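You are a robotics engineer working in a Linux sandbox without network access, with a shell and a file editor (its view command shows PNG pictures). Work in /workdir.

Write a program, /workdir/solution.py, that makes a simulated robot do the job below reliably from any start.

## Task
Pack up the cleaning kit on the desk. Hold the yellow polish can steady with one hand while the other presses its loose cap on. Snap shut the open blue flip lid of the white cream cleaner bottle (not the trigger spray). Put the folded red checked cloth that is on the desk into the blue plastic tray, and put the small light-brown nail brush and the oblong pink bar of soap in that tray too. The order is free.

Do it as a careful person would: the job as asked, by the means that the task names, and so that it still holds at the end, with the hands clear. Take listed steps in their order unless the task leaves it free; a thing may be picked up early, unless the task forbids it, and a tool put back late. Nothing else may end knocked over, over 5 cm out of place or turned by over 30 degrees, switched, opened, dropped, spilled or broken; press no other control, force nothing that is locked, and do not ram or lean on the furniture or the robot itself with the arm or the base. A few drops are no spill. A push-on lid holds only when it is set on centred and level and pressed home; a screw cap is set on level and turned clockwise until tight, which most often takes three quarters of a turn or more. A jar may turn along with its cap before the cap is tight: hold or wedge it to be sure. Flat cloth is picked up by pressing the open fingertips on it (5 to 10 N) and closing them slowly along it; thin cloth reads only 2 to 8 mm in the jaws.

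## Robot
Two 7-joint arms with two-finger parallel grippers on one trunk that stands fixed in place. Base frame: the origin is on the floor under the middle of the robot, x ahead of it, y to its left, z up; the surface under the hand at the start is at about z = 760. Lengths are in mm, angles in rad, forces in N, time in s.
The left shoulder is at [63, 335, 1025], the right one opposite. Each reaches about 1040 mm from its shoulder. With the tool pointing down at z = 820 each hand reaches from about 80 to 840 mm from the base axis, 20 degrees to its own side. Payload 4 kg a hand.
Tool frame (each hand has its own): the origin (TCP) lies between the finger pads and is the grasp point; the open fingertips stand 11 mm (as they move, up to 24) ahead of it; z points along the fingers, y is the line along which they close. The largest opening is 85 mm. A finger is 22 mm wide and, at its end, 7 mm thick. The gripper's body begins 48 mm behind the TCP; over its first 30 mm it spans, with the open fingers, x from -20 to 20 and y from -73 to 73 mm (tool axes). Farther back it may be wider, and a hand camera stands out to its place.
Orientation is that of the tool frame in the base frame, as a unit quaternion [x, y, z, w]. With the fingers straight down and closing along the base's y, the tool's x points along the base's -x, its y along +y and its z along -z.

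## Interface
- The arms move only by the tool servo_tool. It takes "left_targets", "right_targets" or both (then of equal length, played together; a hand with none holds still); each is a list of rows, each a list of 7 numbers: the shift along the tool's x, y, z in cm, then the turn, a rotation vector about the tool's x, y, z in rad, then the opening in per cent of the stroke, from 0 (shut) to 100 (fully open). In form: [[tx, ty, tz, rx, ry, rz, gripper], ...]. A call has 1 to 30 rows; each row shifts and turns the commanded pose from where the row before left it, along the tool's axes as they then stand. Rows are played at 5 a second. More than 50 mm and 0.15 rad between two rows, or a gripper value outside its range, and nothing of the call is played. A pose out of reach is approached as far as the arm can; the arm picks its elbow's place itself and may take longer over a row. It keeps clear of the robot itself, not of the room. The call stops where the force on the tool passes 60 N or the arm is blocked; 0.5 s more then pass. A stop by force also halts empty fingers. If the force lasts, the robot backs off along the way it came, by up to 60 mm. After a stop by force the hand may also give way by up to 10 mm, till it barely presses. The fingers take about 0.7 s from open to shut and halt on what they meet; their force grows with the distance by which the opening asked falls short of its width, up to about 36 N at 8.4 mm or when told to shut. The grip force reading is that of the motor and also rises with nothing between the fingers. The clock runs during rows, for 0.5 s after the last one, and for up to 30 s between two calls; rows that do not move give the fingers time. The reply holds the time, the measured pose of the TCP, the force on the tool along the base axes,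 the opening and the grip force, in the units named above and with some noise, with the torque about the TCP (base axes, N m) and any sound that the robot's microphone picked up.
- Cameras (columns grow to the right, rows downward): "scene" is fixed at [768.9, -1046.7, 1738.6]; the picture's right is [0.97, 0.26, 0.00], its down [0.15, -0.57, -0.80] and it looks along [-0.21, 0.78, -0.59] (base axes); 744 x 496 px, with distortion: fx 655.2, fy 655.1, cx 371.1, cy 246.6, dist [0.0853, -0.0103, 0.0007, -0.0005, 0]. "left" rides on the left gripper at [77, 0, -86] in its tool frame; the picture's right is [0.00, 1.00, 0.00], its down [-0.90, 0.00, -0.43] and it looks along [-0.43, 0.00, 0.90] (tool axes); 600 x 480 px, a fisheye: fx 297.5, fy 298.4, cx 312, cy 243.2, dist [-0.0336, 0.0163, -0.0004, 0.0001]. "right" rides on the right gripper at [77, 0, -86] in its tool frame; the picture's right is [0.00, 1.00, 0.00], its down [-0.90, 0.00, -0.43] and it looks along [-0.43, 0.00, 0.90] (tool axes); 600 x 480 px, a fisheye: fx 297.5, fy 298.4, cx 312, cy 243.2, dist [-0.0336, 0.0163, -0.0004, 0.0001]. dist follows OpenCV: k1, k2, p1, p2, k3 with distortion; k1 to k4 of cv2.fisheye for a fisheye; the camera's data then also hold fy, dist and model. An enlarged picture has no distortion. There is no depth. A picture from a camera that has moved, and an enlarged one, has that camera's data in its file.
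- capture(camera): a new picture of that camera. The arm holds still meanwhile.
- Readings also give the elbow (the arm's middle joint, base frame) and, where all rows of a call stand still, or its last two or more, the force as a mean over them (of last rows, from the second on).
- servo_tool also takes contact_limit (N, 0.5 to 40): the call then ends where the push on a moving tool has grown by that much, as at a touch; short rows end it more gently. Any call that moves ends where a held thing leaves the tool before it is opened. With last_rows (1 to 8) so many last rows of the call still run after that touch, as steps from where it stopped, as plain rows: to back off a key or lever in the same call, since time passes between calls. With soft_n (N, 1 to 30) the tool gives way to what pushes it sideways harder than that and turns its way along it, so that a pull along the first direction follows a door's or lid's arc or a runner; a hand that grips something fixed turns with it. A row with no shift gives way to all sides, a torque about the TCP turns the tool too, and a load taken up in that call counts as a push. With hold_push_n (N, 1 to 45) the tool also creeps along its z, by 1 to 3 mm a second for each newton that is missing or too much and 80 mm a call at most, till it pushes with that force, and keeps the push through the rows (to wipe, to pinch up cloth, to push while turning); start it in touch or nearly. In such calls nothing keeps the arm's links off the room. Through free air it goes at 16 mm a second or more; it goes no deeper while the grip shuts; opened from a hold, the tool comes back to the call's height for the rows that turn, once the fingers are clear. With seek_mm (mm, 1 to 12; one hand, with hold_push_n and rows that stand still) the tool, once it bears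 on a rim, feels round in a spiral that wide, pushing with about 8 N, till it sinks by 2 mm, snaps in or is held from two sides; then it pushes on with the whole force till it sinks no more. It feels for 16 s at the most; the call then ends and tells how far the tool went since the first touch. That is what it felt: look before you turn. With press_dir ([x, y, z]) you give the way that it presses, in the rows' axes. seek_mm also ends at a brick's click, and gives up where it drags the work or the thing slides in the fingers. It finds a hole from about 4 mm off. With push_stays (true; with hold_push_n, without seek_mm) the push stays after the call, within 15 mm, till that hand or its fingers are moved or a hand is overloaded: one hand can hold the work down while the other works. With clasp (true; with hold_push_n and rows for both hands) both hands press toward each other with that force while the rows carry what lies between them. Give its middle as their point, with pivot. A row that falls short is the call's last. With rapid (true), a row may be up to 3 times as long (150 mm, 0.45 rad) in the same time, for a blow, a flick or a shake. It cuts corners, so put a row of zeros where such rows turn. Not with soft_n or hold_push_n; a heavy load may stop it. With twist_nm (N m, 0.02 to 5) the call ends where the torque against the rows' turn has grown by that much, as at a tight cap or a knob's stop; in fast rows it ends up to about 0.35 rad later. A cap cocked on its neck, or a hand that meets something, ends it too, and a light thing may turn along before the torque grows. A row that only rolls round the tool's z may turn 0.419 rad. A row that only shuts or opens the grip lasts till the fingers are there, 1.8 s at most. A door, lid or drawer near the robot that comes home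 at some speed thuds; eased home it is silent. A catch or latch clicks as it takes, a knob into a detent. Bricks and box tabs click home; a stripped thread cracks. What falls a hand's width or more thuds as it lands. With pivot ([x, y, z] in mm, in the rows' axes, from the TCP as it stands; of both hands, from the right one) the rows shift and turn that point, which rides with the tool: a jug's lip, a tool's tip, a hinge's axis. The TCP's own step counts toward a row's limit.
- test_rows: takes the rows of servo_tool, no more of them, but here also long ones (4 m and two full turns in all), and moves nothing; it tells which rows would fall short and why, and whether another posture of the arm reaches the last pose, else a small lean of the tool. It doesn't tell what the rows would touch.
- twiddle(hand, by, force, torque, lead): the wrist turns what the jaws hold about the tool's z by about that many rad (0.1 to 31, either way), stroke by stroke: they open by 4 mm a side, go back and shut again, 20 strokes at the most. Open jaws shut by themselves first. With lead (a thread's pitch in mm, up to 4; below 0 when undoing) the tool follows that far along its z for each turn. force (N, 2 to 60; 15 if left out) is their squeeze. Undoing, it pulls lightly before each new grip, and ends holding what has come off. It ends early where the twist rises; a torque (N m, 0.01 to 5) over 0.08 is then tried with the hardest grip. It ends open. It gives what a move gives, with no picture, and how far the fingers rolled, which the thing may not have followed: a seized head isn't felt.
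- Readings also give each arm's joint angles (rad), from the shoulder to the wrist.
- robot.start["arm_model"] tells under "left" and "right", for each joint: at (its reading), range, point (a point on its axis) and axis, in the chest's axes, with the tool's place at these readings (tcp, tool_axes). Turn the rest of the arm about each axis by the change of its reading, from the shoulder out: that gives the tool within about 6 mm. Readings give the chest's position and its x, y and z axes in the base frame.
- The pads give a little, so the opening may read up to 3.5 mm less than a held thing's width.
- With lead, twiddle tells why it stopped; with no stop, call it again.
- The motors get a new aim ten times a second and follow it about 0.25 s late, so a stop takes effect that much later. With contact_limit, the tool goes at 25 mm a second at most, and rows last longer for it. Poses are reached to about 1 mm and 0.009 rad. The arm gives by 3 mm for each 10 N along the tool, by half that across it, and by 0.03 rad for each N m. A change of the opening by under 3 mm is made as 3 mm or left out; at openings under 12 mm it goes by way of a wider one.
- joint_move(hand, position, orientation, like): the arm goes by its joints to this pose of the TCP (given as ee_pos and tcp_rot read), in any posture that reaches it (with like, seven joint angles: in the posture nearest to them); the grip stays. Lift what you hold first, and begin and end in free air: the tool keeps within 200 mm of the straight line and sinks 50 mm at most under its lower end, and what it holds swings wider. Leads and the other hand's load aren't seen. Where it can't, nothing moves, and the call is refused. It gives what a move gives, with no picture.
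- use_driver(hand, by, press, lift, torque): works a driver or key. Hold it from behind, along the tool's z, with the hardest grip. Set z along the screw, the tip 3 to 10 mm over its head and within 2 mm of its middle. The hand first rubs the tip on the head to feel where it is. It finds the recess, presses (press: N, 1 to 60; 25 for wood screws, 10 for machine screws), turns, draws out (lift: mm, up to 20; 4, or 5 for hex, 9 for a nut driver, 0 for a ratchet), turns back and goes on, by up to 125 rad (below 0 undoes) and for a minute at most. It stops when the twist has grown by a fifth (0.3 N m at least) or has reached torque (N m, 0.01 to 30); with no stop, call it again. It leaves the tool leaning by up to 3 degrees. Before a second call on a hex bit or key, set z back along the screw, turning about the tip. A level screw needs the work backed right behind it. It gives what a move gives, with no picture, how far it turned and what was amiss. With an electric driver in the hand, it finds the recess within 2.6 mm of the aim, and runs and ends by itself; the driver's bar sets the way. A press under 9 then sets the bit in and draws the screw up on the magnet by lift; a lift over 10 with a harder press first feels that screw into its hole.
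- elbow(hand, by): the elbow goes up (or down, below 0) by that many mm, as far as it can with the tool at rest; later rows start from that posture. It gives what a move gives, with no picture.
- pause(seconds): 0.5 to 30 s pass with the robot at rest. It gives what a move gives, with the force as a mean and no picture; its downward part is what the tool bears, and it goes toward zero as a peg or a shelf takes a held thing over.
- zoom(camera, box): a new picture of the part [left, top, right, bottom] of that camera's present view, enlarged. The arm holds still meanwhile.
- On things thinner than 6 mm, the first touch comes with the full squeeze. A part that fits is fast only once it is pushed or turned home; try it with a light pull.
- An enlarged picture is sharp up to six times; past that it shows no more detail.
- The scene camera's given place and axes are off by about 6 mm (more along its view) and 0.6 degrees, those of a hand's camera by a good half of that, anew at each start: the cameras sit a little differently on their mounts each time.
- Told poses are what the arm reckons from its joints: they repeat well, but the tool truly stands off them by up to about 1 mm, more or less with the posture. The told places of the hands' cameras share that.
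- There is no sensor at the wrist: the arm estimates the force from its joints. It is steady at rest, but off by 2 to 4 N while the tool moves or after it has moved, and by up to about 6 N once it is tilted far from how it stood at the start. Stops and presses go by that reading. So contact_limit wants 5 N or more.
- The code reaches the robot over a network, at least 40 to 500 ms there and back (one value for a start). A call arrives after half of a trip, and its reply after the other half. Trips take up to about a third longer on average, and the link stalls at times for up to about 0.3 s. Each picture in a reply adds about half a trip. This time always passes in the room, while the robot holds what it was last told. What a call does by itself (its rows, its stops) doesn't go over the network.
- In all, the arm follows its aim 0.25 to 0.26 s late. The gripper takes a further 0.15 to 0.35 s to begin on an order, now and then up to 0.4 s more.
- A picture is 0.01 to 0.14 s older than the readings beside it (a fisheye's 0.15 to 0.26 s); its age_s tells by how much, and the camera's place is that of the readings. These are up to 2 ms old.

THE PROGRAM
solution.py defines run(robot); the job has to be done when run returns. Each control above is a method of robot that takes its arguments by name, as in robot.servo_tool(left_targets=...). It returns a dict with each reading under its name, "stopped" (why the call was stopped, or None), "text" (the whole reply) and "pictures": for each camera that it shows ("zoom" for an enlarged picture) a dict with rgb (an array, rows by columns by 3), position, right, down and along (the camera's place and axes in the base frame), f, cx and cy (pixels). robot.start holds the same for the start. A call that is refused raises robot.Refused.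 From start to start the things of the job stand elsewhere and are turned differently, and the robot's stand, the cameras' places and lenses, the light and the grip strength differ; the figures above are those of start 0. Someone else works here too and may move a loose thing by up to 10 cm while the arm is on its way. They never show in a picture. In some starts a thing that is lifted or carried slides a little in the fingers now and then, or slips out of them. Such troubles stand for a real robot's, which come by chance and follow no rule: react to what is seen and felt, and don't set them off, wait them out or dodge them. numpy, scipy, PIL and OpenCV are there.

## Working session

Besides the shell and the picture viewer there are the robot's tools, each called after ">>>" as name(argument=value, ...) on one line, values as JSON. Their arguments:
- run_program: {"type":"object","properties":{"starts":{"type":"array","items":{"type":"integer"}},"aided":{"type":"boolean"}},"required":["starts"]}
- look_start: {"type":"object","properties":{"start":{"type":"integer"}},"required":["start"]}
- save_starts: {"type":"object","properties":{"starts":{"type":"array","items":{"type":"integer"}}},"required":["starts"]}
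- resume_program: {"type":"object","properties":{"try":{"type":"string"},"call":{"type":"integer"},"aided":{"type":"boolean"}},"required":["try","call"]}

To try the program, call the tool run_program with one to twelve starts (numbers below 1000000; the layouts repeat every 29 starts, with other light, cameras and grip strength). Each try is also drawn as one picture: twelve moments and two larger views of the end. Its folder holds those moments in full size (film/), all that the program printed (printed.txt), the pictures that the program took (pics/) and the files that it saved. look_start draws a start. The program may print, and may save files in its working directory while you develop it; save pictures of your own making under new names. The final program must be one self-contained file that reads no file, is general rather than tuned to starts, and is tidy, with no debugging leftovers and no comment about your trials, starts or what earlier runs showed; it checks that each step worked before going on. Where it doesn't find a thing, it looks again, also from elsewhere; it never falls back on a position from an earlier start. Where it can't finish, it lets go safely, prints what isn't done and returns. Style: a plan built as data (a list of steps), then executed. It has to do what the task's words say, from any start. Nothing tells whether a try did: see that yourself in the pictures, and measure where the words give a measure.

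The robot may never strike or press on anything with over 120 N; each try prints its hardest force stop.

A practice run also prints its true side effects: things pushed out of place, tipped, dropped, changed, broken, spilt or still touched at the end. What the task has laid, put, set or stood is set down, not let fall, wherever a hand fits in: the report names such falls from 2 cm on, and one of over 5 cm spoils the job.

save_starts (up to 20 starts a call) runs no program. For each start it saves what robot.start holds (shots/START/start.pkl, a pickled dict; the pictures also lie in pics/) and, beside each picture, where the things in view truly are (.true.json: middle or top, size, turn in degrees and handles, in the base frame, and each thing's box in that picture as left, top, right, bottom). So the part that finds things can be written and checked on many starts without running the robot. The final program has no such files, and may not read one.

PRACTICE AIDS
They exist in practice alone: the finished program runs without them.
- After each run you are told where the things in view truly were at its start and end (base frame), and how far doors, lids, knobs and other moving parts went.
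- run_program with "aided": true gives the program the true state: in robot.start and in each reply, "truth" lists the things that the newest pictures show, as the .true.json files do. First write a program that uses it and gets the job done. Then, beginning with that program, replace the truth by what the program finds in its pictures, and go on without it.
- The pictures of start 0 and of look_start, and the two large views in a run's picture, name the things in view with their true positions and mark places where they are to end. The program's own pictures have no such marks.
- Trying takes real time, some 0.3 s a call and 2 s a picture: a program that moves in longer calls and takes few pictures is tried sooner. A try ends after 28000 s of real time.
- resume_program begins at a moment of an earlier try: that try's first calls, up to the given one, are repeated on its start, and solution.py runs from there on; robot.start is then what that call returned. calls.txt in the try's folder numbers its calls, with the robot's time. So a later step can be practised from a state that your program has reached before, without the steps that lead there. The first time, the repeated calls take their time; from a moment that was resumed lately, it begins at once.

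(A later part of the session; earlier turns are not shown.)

>>> run_program(starts=[800,801,802,803,804,805,806,807,808,809], aided=false)

```text
start 800: the program ran to its end; ended at 366 s after 151 calls; force stops 0; side effects: none; picture: runs/048_start800/film.png
truly, at the start (base frame, mm): furniture polish can middle [809.0, 121.0, 857.0], turned -70.0 degrees; cream cleaner flip lid middle [570.0, -280.0, 987.0], turned to 80.0 degrees (shut 0.0, open 150.0); checked cloth middle [468.0, 227.0, 765.0], its own corners [[565.0, 131.0, 761.0], [553.0, 131.0, 768.0], [568.0, 173.0, 766.0], [564.0, 148.0, 764.0]], 25% lying open; blue plastic tray middle [444.0, -91.0, 790.0], turned -74.0 degrees; nail brush middle [653.0, 210.0, 777.0], turned -124.0 degrees; bar of soap middle [813.0, 298.0, 775.0], turned 0.0 degrees; cream cleaner middle [570.0, -300.0, 863.0], turned 0.0 degrees
truly, at the end (base frame, mm): furniture polish can middle [810.0, 121.0, 857.0], turned -70.0 degrees; cream cleaner flip lid middle [570.0, -300.0, 970.0], turned to -0.0 degrees (shut 0.0, open 150.0); checked cloth middle [489.0, -73.0, 780.0], its own corners [[483.0, -144.0, 765.0], [480.0, -140.0, 766.0], [446.0, -161.0, 774.0], [442.0, -161.0, 767.0]], 17% lying open; blue plastic tray middle [444.0, -91.0, 790.0], turned -74.0 degrees; nail brush middle [355.0, -63.0, 781.0], turned 151.0 degrees; bar of soap middle [378.0, -149.0, 779.0], turned -134.0 degrees; cream cleaner middle [570.0, -300.0, 863.0], turned 0.0 degrees; spray bottle trigger middle [894.0, 294.0, 985.0], turned to -0.0 degrees (shut 0.0, open 20.0); tumbler middle [770.0, -630.0, 806.0], turned 0.0 degrees
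truly, parts that move: cream cleaner flip lid turns from 0 (shut) to 150 (open) degrees: 80 at the start, -0 to 80 on the way, -0 at the end; spray bottle trigger turns from 0 (shut) to 20 (open) degrees: -0 at the start, -0 to -0 on the way, -0 at the end; left desk drawer slides from 0 (shut) to 380 (open) mm: 0 at the start, 0 to 0 on the way, 0 at the end
the soap is not quite where it was
All done.

start 801: the program ran to its end; ended at 312 s after 129 calls; force stops 0; side effects: none; picture: runs/048_start801/film.png
truly, at the start (base frame, mm): furniture polish can middle [770.0, -62.0, 857.0], turned -66.0 degrees; cream cleaner flip lid middle [620.0, -330.0, 987.0], turned to 80.0 degrees (shut 0.0, open 150.0); checked cloth middle [518.0, 177.0, 765.0], its own corners [[615.0, 81.0, 761.0], [603.0, 81.0, 768.0], [618.0, 123.0, 766.0], [614.0, 98.0, 764.0]], 25% lying open; blue plastic tray middle [525.0, -128.0, 790.0], turned 67.0 degrees; nail brush middle [890.0, 84.0, 777.0], turned -7.0 degrees; bar of soap middle [661.0, 151.0, 775.0], turned 101.0 degrees; cream cleaner middle [620.0, -350.0, 863.0], turned 0.0 degrees
truly, at the end (base frame, mm): furniture polish can middle [770.0, -63.0, 857.0], turned -66.0 degrees; cream cleaner flip lid middle [620.0, -350.0, 970.0], turned to -0.0 degrees (shut 0.0, open 150.0); checked cloth middle [477.0, -103.0, 781.0], its own corners [[437.0, -121.0, 765.0], [436.0, -134.0, 767.0], [395.0, -121.0, 771.0], [407.0, -100.0, 765.0]], 17% lying open; blue plastic tray middle [525.0, -128.0, 790.0], turned 67.0 degrees; nail brush middle [575.0, -205.0, 781.0], turned -82.0 degrees; bar of soap middle [604.0, -109.0, 779.0], turned 67.0 degrees; cream cleaner middle [620.0,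 -350.0, 863.0], turned 0.0 degrees
truly, parts that move: cream cleaner flip lid turns from 0 (shut) to 150 (open) degrees: 80 at the start, -0 to 80 on the way, -0 at the end; spray bottle trigger turns from 0 (shut) to 20 (open) degrees: -0 at the start, -0 to -0 on the way, -0 at the end
All done.

start 802: the program ran to its end; ended at 306 s after 135 calls; force stops 0; side effects: none; picture: runs/048_start802/film.png
truly, at the start (base frame, mm): furniture polish can middle [845.0, 128.0, 857.0], turned 99.0 degrees; cream cleaner flip lid middle [620.0, -280.0, 987.0], turned to 80.0 degrees (shut 0.0, open 150.0); checked cloth middle [518.0, 227.0, 765.0], its own corners [[615.0, 131.0, 761.0], [603.0, 131.0, 768.0], [618.0, 173.0, 766.0], [614.0, 148.0, 764.0]], 25% lying open; blue plastic tray middle [469.0, -95.0, 790.0], turned 104.0 degrees; nail brush middle [869.0, -39.0, 777.0], turned -40.0 degrees; bar of soap middle [691.0, 283.0, 775.0], turned 29.0 degrees; cream cleaner middle [620.0, -300.0, 863.0], turned 0.0 degrees
truly, at the end (base frame, mm): furniture polish can middle [845.0, 128.0, 857.0], turned 100.0 degrees; cream cleaner flip lid middle [620.0, -300.0, 970.0], turned to -0.0 degrees (shut 0.0, open 150.0); checked cloth middle [518.0, -80.0, 780.0], its own corners [[552.0, -174.0, 774.0], [498.0, -136.0, 765.0], [469.0, -161.0, 780.0], [458.0, -156.0, 770.0]], 18% lying open; blue plastic tray middle [469.0, -95.0, 790.0], turned 104.0 degrees; nail brush middle [407.0, -176.0, 781.0], turned -138.0 degrees; bar of soap middle [388.0, -93.0, 779.0], turned -1.0 degrees; cream cleaner middle [620.0, -300.0, 863.0], turned 0.0 degrees
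truly, parts that move: cream cleaner flip lid turns from 0 (shut) to 150 (open) degrees: 80 at the start, -0 to 80 on the way, -0 at the end; spray bottle trigger turns from 0 (shut) to 20 (open) degrees: -0 at the start, -0 to -0 on the way, -0 at the end; left desk drawer slides from 0 (shut) to 380 (open) mm: 0 at the start, 0 to 0 on the way, 0 at the end
All done.

start 803: the program ran to its end; ended at 422 s after 186 calls; force stops 0; side effects: none; picture: runs/048_start803/film.png
truly, at the start (base frame, mm): furniture polish can middle [689.0, -108.0, 857.0], turned 90.0 degrees; cream cleaner flip lid middle [620.0, -280.0, 987.0], turned to 80.0 degrees (shut 0.0, open 150.0); checked cloth middle [518.0, 227.0, 765.0], its own corners [[615.0, 131.0, 761.0], [603.0, 131.0, 768.0], [618.0, 173.0, 766.0], [614.0, 148.0, 764.0]], 25% lying open; blue plastic tray middle [419.0, -110.0, 790.0], turned -180.0 degrees; nail brush middle [820.0, 330.0, 777.0], turned -77.0 degrees; bar of soap middle [705.0, 284.0, 775.0], turned -157.0 degrees; cream cleaner middle [620.0, -300.0, 863.0], turned 0.0 degrees
truly, at the end (base frame, mm): furniture polish can middle [689.0, -108.0, 857.0], turned 91.0 degrees; cream cleaner flip lid middle [620.0, -300.0, 970.0], turned to -0.0 degrees (shut 0.0, open 150.0); checked cloth middle [415.0, -59.0, 780.0], its own corners [[517.0, -45.0, 772.0], [471.0, -101.0, 766.0], [487.0, -119.0, 774.0], [492.0, -117.0, 766.0]], 17% lying open; blue plastic tray middle [419.0, -110.0, 790.0], turned -180.0 degrees; nail brush middle [478.0, -187.0, 781.0], turned 135.0 degrees; bar of soap middle [397.0, -187.0, 779.0], turned 90.0 degrees; cream cleaner middle [620.0, -300.0, 863.0], turned 0.0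 degrees; lid middle [689.0, -108.0, 950.0], turned -41.0 degrees
truly, parts that move: cream cleaner flip lid turns from 0 (shut) to 150 (open) degrees: 80 at the start, -0 to 80 on the way, -0 at the end; spray bottle trigger turns from 0 (shut) to 20 (open) degrees: -0 at the start, -0 to -0 on the way, -0 at the end
the left hand was stopped: stopped in row 15 (left hand): the held thing left the tool; the commanded pose is now the measured one
the left hand was stopped: stopped in row 7 (left hand): the held thing left the tool; the commanded pose is now the measured one
All done.

start 804: the program ran to its end; ended at 322 s after 140 calls; force stops 0; side effects: none; picture: runs/048_start804/film.png
truly, at the start (base frame, mm): furniture polish can middle [938.0, 210.0, 857.0], turned -104.0 degrees; cream cleaner flip lid middle [670.0, -280.0, 987.0], turned to 80.0 degrees (shut 0.0, open 150.0); checked cloth middle [568.0, 227.0, 765.0], its own corners [[665.0, 131.0, 761.0], [653.0, 131.0, 768.0], [668.0, 173.0, 766.0], [664.0, 148.0, 764.0]], 25% lying open; blue plastic tray middle [571.0, -60.0, 790.0], turned 80.0 degrees; nail brush middle [891.0, 111.0, 777.0], turned 112.0 degrees; bar of soap middle [831.0, 337.0, 775.0], turned -42.0 degrees; cream cleaner middle [670.0, -300.0, 863.0], turned 0.0 degrees
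truly, at the end (base frame, mm): furniture polish can middle [939.0, 209.0, 857.0], turned -104.0 degrees; cream cleaner flip lid middle [670.0, -300.0, 970.0], turned to -0.0 degrees (shut 0.0, open 150.0); checked cloth middle [522.0, -50.0, 782.0], its own corners [[478.0, -141.0, 770.0], [464.0, -72.0, 766.0], [440.0, -97.0, 785.0], [437.0, -88.0, 768.0]], 17% lying open; blue plastic tray middle [571.0, -60.0, 790.0], turned 80.0 degrees; nail brush middle [635.0, -120.0, 781.0], turned 111.0 degrees; bar of soap middle [654.0, -31.0, 779.0], turned -69.0 degrees; cream cleaner middle [670.0, -300.0, 863.0], turned 0.0 degrees
truly, parts that move: cream cleaner flip lid turns from 0 (shut) to 150 (open) degrees: 80 at the start, -0 to 80 on the way, -0 at the end; spray bottle trigger turns from 0 (shut) to 20 (open) degrees: -0 at the start, -0 to -0 on the way, -0 at the end
All done.

start 805: the program ran to its end; ended at 300 s after 130 calls; force stops 0; side effects: none; picture: runs/048_start805/film.png
truly, at the start (base frame, mm): furniture polish can middle [804.0, 39.0, 857.0], turned 119.0 degrees; cream cleaner flip lid middle [620.0, -280.0, 987.0], turned to 80.0 degrees (shut 0.0, open 150.0); checked cloth middle [518.0, 227.0, 765.0], its own corners [[615.0, 131.0, 761.0], [603.0, 131.0, 768.0], [618.0, 173.0, 766.0], [614.0, 148.0, 764.0]], 25% lying open; blue plastic tray middle [473.0, -94.0, 790.0], turned 86.0 degrees; nail brush middle [823.0, 189.0, 777.0], turned 157.0 degrees; bar of soap middle [693.0, 291.0, 775.0], turned 57.0 degrees
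truly, at the end (base frame, mm): furniture polish can middle [804.0, 38.0, 857.0], turned 118.0 degrees; cream cleaner flip lid middle [620.0, -300.0, 970.0], turned to -0.0 degrees (shut 0.0, open 150.0); checked cloth middle [414.0, -88.0, 781.0], its own corners [[414.0, -192.0, 774.0], [378.0, -135.0, 765.0], [342.0, -147.0, 779.0], [344.0, -150.0, 767.0]], 17% lying open; blue plastic tray middle [473.0, -94.0, 790.0], turned 86.0 degrees; nail brush middle [546.0, -154.0, 781.0], turned 131.0 degrees; bar of soap middle [555.0, -68.0, 779.0], turned -35.0 degrees; cream cleaner middle [620.0, -300.0, 863.0], turned 0.0 degrees
truly, parts that move: cream cleaner flip lid turns from 0 (shut) to 150 (open) degrees: 80 at the start, -0 to 80 on the way, -0 at the end; spray bottle trigger turns from 0 (shut) to 20 (open) degrees: -0 at the start, -0 to -0 on the way, -0 at the end
All done.

start 806: the program ran to its end; ended at 315 s after 142 calls; force stops 0; side effects: none; picture: runs/048_start806/film.png
truly, at the start (base frame, mm): furniture polish can middle [866.0, 14.0, 857.0], turned -108.0 degrees; cream cleaner flip lid middle [620.0, -280.0, 987.0], turned to 80.0 degrees (shut 0.0, open 150.0); checked cloth middle [518.0, 227.0, 765.0], its own corners [[615.0, 131.0, 761.0], [603.0, 131.0, 768.0], [618.0, 173.0, 766.0], [614.0, 148.0, 764.0]], 25% lying open; blue plastic tray middle [568.0, -73.0, 790.0], turned 4.0 degrees; nail brush middle [644.0, 343.0, 777.0], turned 96.0 degrees; bar of soap middle [804.0, 358.0, 775.0], turned 137.0 degrees
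truly, at the end (base frame, mm): furniture polish can middle [866.0, 14.0, 857.0], turned -107.0 degrees; cream cleaner flip lid middle [620.0, -300.0, 970.0], turned to -0.0 degrees (shut 0.0, open 150.0); checked cloth middle [563.0, -30.0, 781.0], its own corners [[637.0, -47.0, 765.0], [633.0, -48.0, 766.0], [639.0, -80.0, 779.0], [639.0, -83.0, 767.0]], 17% lying open; blue plastic tray middle [568.0, -73.0, 790.0], turned 4.0 degrees; nail brush middle [523.0, -129.0, 782.0], turned 170.0 degrees; bar of soap middle [611.0, -149.0, 779.0], turned 124.0 degrees; cream cleaner middle [620.0, -300.0, 863.0], turned 0.0 degrees
truly, parts that move: cream cleaner flip lid turns from 0 (shut) to 150 (open) degrees: 80 at the start, -0 to 80 on the way, -0 at the end; spray bottle trigger turns from 0 (shut) to 20 (open) degrees: -0 at the start, -0 to -0 on the way, -0 at the end
the soap is not quite where it was
All done.

start 807: the program ran to its end; ended at 341 s after 142 calls; force stops 0; side effects: none; picture: runs/048_start807/film.png
truly, at the start (base frame, mm): furniture polish can middle [908.0, 36.0, 857.0], turned -80.0 degrees; cream cleaner flip lid middle [670.0, -280.0, 987.0], turned to 80.0 degrees (shut 0.0, open 150.0); checked cloth middle [568.0, 227.0, 765.0], its own corners [[665.0, 131.0, 761.0], [653.0, 131.0, 768.0], [668.0, 173.0, 766.0], [664.0, 148.0, 764.0]], 25% lying open; blue plastic tray middle [610.0, -85.0, 790.0], turned -2.0 degrees; nail brush middle [857.0, 318.0, 777.0], turned -34.0 degrees; bar of soap middle [826.0, 219.0, 775.0], turned -1.0 degrees
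truly, at the end (base frame, mm): furniture polish can middle [909.0, 37.0, 857.0], turned -80.0 degrees; cream cleaner flip lid middle [670.0, -300.0, 970.0], turned to -0.0 degrees (shut 0.0, open 150.0); checked cloth middle [612.0, -35.0, 779.0], its own corners [[675.0, -62.0, 765.0], [671.0, -63.0, 767.0], [681.0, -102.0, 774.0], [676.0, -107.0, 767.0]], 17% lying open; blue plastic tray middle [610.0, -85.0, 790.0], turned -2.0 degrees; nail brush middle [554.0, -147.0, 781.0], turned -17.0 degrees; bar of soap middle [658.0, -163.0, 779.0], turned -47.0 degrees; cream cleaner middle [670.0, -300.0, 863.0], turned 0.0 degrees
truly, parts that move: cream cleaner flip lid turns from 0 (shut) to 150 (open) degrees: 80 at the start, -0 to 80 on the way, -0 at the end; spray bottle trigger turns from 0 (shut) to 20 (open) degrees: -0 at the start, -0 to -0 on the way, -0 at the end
the brush is not quite where it was
All done.

start 808: the program ran to its end; ended at 318 s after 130 calls; force stops 0; side effects: none; picture: runs/048_start808/film.png
truly, at the start (base frame, mm): furniture polish can middle [768.0, 21.0, 857.0], turned 26.0 degrees; cream cleaner flip lid middle [570.0, -280.0, 987.0], turned to 80.0 degrees (shut 0.0, open 150.0); checked cloth middle [468.0, 227.0, 765.0], its own corners [[565.0, 131.0, 761.0], [553.0, 131.0, 768.0], [568.0, 173.0, 766.0], [564.0, 148.0, 764.0]], 25% lying open; blue plastic tray middle [491.0, -64.0, 790.0], turned 97.0 degrees; nail brush middle [794.0, 175.0, 777.0], turned -166.0 degrees; bar of soap middle [611.0, 282.0, 775.0], turned -99.0 degrees; cream cleaner middle [570.0, -300.0, 863.0], turned 0.0 degrees
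truly, at the end (base frame, mm): furniture polish can middle [769.0, 21.0, 857.0], turned 26.0 degrees; cream cleaner flip lid middle [570.0, -300.0, 970.0], turned to -0.0 degrees (shut 0.0, open 150.0); checked cloth middle [434.0, -65.0, 779.0], its own corners [[416.0, -137.0, 765.0], [403.0, -133.0, 765.0], [373.0, -142.0, 784.0], [371.0, -139.0, 769.0]], 18% lying open; blue plastic tray middle [491.0, -64.0, 790.0], turned 97.0 degrees; nail brush middle [574.0, -112.0, 781.0], turned 142.0 degrees; bar of soap middle [563.0, -25.0, 779.0], turned 158.0 degrees; cream cleaner middle [570.0, -300.0, 863.0], turned 0.0 degrees; spray bottle trigger middle [894.0, 294.0, 985.0], turned to -0.0 degrees (shut 0.0, open 20.0); tumbler middle [770.0, -630.0, 806.0], turned 0.0 degrees
truly, parts that move: cream cleaner flip lid turns from 0 (shut) to 150 (open) degrees: 80 at the start, -0 to 80 on the way, -0 at the end; spray bottle trigger turns from 0 (shut) to 20 (open) degrees: -0 at the start, -0 to -0 on the way, -0 at the end
All done.

start 809: the program ran to its end; ended at 744 s after 308 calls; force stops 0; side effects: polish tipped; polish was pushed out of place; picture: runs/048_start809/film.png
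truly, at the start (base frame, mm): furniture polish can middle [929.0, -95.0, 857.0], turned 93.0 degrees; cream cleaner flip lid middle [670.0, -230.0, 987.0], turned to 80.0 degrees (shut 0.0, open 150.0); checked cloth middle [568.0, 277.0, 765.0], its own corners [[665.0, 181.0, 761.0], [653.0, 181.0, 768.0], [668.0, 223.0, 766.0], [664.0, 198.0, 764.0]], 25% lying open; blue plastic tray middle [600.0, -55.0, 790.0], turned 89.0 degrees; nail brush middle [781.0, 121.0, 777.0], turned -179.0 degrees; bar of soap middle [797.0, 281.0, 775.0], turned -25.0 degrees
truly, at the end (base frame, mm): furniture polish can middle [1033.0, -133.0, 789.0], turned 75.0 degrees; cream cleaner flip lid middle [670.0, -250.0, 970.0], turned to -0.0 degrees (shut 0.0, open 150.0); checked cloth middle [541.0, -50.0, 780.0], its own corners [[532.0, -108.0, 765.0], [524.0, -104.0, 767.0], [492.0, -134.0, 765.0], [481.0, -86.0, 765.0]], 17% lying open; blue plastic tray middle [600.0, -55.0, 790.0], turned 89.0 degrees; nail brush middle [666.0, -115.0, 781.0], turned 134.0 degrees; bar of soap middle [678.0, -31.0, 779.0], turned -15.0 degrees; cream cleaner middle [670.0, -250.0, 863.0], turned 0.0 degrees
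truly, parts that move: cream cleaner flip lid turns from 0 (shut) to 150 (open) degrees: 80 at the start, -0 to 80 on the way, -0 at the end; spray bottle trigger turns from 0 (shut) to 20 (open) degrees: -0 at the start, -0 to -0 on the way, -0 at the end; left desk drawer slides from 0 (shut) to 380 (open) mm: 0 at the start, 0 to 0 on the way, 0 at the end
the left hand was stopped: stopped in row 8 (left hand): the held thing left the tool; the commanded pose is now the measured one
the left hand was stopped: stopped in row 8 (left hand): the held thing left the tool; the commanded pose is now the measured one
the can is nowhere to be seen
the can is nowhere to be seen
the can can't be held where it is needed
the can can't be held where it is needed
the can is nowhere to be seen
the can can't be held where it is needed
the can is nowhere to be seen
Not done: press the cap on the can
```

View /workdir/runs/048_start809/film.png

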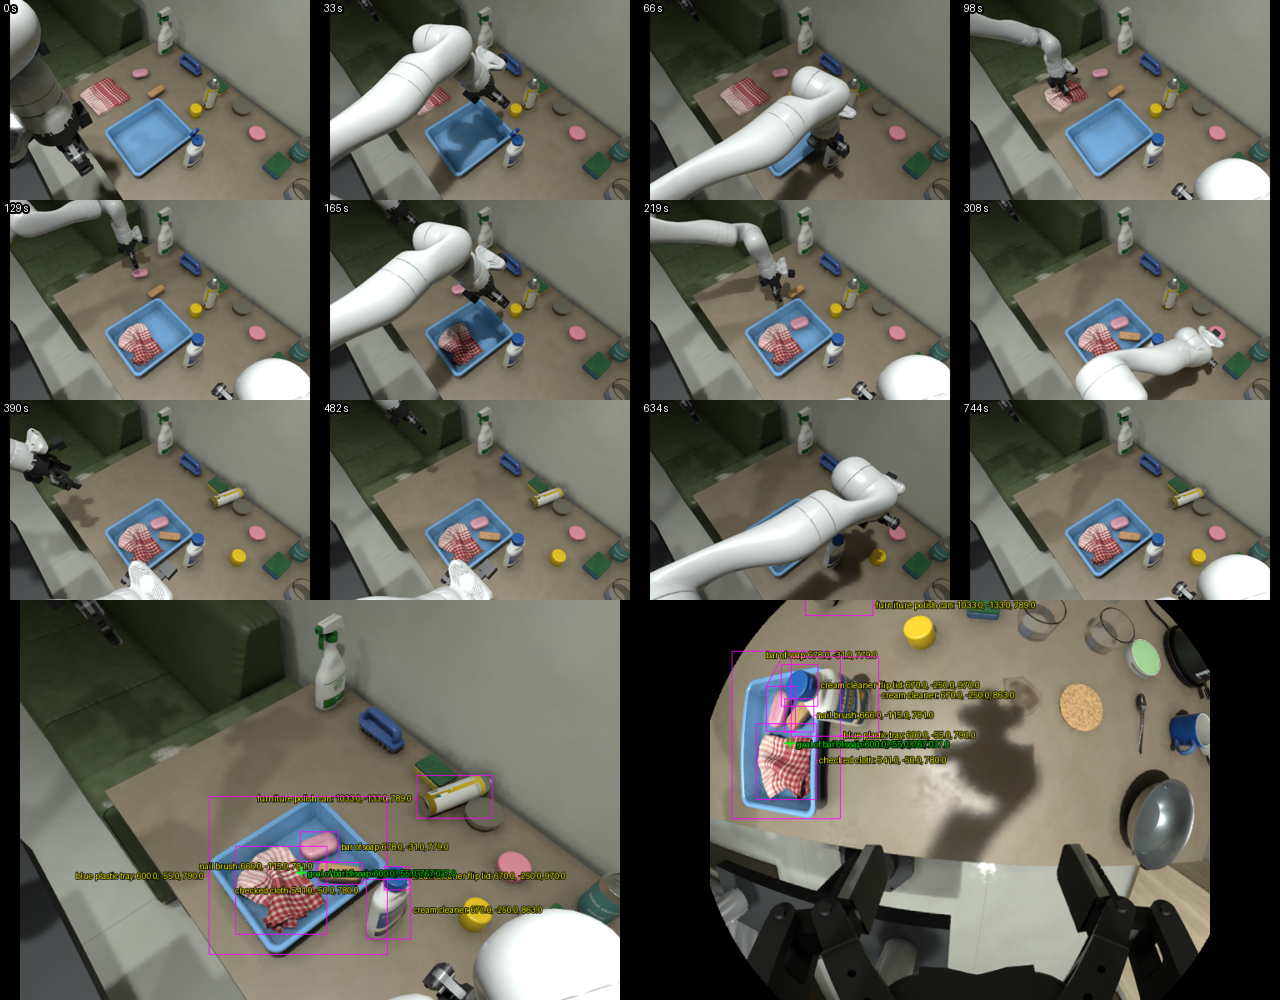

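```bash
cd /workdir && sed -n 95,310p runs/048_start809/calls.txt | awk '{printf "%s %s %s | ", $1,$2,$4} NR%8==0{print ""}'; echo; ls runs/048_start809/pics | grep png | tr '\n' ' '; cat dev/build.sh
```

```text
95 209.2 servo_tool | 96 210.6 servo_tool | 97 213.1 servo_tool | 98 213.2 capture | 99 215.0 servo_tool | 100 215.1 capture | 101 217.0 servo_tool | 102 217.1 capture | 
103 219.2 servo_tool | 104 221.5 servo_tool | 105 221.6 capture | 106 225.1 servo_tool | 107 225.2 capture | 108 227.9 servo_tool | 109 229.6 servo_tool | 110 230.8 servo_tool | 
111 235.7 servo_tool | 112 235.8 capture | 113 236.0 capture | 114 242.2 servo_tool | 115 245.0 servo_tool | 116 246.6 servo_tool | 117 248.3 servo_tool | 118 249.9 servo_tool | 
119 252.0 servo_tool | 120 252.1 capture | 121 254.9 servo_tool | 122 255.0 capture | 123 257.0 servo_tool | 124 257.1 capture | 125 290.9 servo_tool | 126 295.6 servo_tool | 
127 295.7 capture | 128 298.4 servo_tool | 129 298.5 capture | 130 301.1 servo_tool | 131 303.6 servo_tool | 132 304.8 servo_tool | 133 308.4 servo_tool | 134 312.7 servo_tool | 
135 314.1 servo_tool | 136 315.9 servo_tool | 137 317.7 servo_tool | 138 317.8 capture | 139 319.6 servo_tool | 140 319.7 capture | 141 322.5 servo_tool | 142 322.6 capture | 
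143 325.4 servo_tool | 144 327.2 servo_tool | 145 332.7 servo_tool | 146 334.3 servo_tool | 147 336.3 servo_tool | 148 340.3 servo_tool | 149 347.9 joint_move | 150 352.7 servo_tool | 
151 352.8 capture | 152 356.1 servo_tool | 153 356.2 capture | 154 359.5 servo_tool | 155 361.6 servo_tool | 156 363.7 servo_tool | 157 365.7 servo_tool | 158 367.9 servo_tool | 
159 372.6 servo_tool | 160 380.9 joint_move | 161 382.9 servo_tool | 162 383.0 capture | 163 387.0 servo_tool | 164 390.2 joint_move | 165 390.2 capture | 166 393.6 servo_tool | 
167 393.7 capture | 168 396.7 servo_tool | 169 398.9 joint_move | 170 398.9 capture | 171 405.9 servo_tool | 172 406.0 capture | 173 409.2 servo_tool | 174 409.3 capture | 
175 412.5 servo_tool | 176 412.6 capture | 177 416.6 servo_tool | 178 416.7 capture | 179 423.4 servo_tool | 180 426.7 servo_tool | 181 428.6 servo_tool | 182 428.7 capture | 
183 432.9 servo_tool | 184 434.5 joint_move | 185 434.6 capture | 186 437.4 servo_tool | 187 437.5 capture | 188 441.1 servo_tool | 189 441.1 capture | 190 449.1 servo_tool | 
191 451.0 joint_move | 192 451.1 capture | 193 454.3 servo_tool | 194 454.4 capture | 195 457.6 servo_tool | 196 457.7 capture | 197 461.9 servo_tool | 198 461.9 capture | 
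199 468.6 servo_tool | 200 471.2 servo_tool | 201 473.3 servo_tool | 202 473.4 capture | 203 477.3 servo_tool | 204 479.0 joint_move | 205 479.1 capture | 206 482.5 servo_tool | 
207 482.5 capture | 208 486.2 servo_tool | 209 486.3 capture | 210 494.1 servo_tool | 211 498.5 servo_tool | 212 498.6 capture | 213 500.6 servo_tool | 214 500.7 capture | 
215 503.7 servo_tool | 216 503.8 capture | 217 507.3 servo_tool | 218 509.3 servo_tool | 219 514.5 servo_tool | 220 516.8 servo_tool | 221 518.8 servo_tool | 222 534.0 servo_tool | 
223 535.9 servo_tool | 224 538.2 joint_move | 225 538.3 capture | 226 542.4 servo_tool | 227 542.4 capture | 228 545.9 servo_tool | 229 545.9 capture | 230 548.8 servo_tool | 
231 548.9 capture | 232 556.4 servo_tool | 233 559.9 servo_tool | 234 560.0 capture | 235 562.0 servo_tool | 236 562.1 capture | 237 565.1 servo_tool | 238 565.2 capture | 
239 567.9 servo_tool | 240 569.9 servo_tool | 241 575.2 servo_tool | 242 576.8 servo_tool | 243 578.8 servo_tool | 244 587.8 servo_tool | 245 590.0 joint_move | 246 592.8 servo_tool | 
247 592.9 capture | 248 596.9 servo_tool | 249 599.2 joint_move | 250 599.3 capture | 251 602.7 servo_tool | 252 602.8 capture | 253 606.3 servo_tool | 254 609.0 joint_move | 
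255 609.1 capture | 256 615.9 servo_tool | 257 615.9 capture | 258 618.4 servo_tool | 259 618.5 capture | 260 622.3 servo_tool | 261 622.4 capture | 262 626.3 servo_tool | 
263 627.9 servo_tool | 264 628.0 capture | 265 633.8 servo_tool | 266 637.1 servo_tool | 267 639.3 servo_tool | 268 639.4 capture | 269 643.4 servo_tool | 270 645.8 joint_move | 
271 645.9 capture | 272 649.2 servo_tool | 273 649.3 capture | 274 652.9 servo_tool | 275 653.0 capture | 276 660.3 servo_tool | 277 663.8 servo_tool | 278 663.9 capture | 
279 666.7 servo_tool | 280 666.8 capture | 281 669.7 servo_tool | 282 669.8 capture | 283 672.7 servo_tool | 284 674.6 servo_tool | 285 680.1 servo_tool | 286 681.7 servo_tool | 
287 683.5 servo_tool | 288 698.5 servo_tool | 289 700.8 joint_move | 290 702.7 servo_tool | 291 702.8 capture | 292 706.7 servo_tool | 293 706.8 capture | 294 710.1 servo_tool | 
295 710.2 capture | 296 713.8 servo_tool | 297 716.6 joint_move | 298 716.6 capture | 299 723.7 servo_tool | 300 723.8 capture | 301 726.4 servo_tool | 302 726.5 capture | 
303 730.3 servo_tool | 304 730.3 capture | 305 733.7 servo_tool | 306 733.8 capture | 307 740.9 servo_tool | 308 744.2 servo_tool | 
000_left.png 000_right.png 000_scene.png 005_right.png 006_left.png 008_left.png 011_right.png 015_right.png 018_right.png 020_right.png 022_right.png 034_right.png 037_right.png 039_right.png 043_left.png 046_left.png 056_left.png 057_right.png 065_left.png 067_left.png 069_left.png 072_left.png 074_left.png 084_right.png 088_left.png 090_left.png 094_right.png 098_left.png 100_left.png 102_left.png 106_left.png 108_left.png 114_left.png 115_right.png 123_left.png 125_left.png 127_left.png 131_left.png 133_left.png 139_left.png 140_right.png 148_left.png 150_left.png 152_left.png 156_right.png 158_right.png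 168_right.png 170_right.png 172_right.png 183_left.png 185_left.png 195_right.png 199_left.png 201_left.png 204_right.png 206_right.png 208_left.png 211_right.png 213_left.png 217_right.png 221_left.png 223_left.png 225_right.png 228_right.png 230_left.png 233_right.png 235_left.png 239_right.png 242_left.png 245_left.png 247_right.png 250_right.png 252_right.png 254_right.png 265_right.png 267_left.png 269_left.png 271_right.png 274_right.png 276_right.png 278_right.png 288_right.png 292_left.png 294_left.png 297_right.png 299_right.png 301_left.png 303_right.png 306_left.png 311_right.png 314_left.png 316_left.png 318_right.png 321_right.png 323_right.png 326_right.png 335_right.png 338_left.png 340_left.png 343_right.png 345_right.png 347_left.png 349_right.png 351_left.png #!/bin/bash
cd /workdir
cat dev/p1_base.py dev/p2_vision.py dev/p4_clutter.py dev/p3_arm.py dev/p5_desk.py dev/p6_skills.py > dev/final.py
if [ "$1" = "final" ]; then cp dev/final.py solution.py; else cat dev/final.py dev/debug.py $1 > solution.py; fi
python3 -c "import ast;ast.parse(open('solution.py').read())" && wc -l dev/final.py
```

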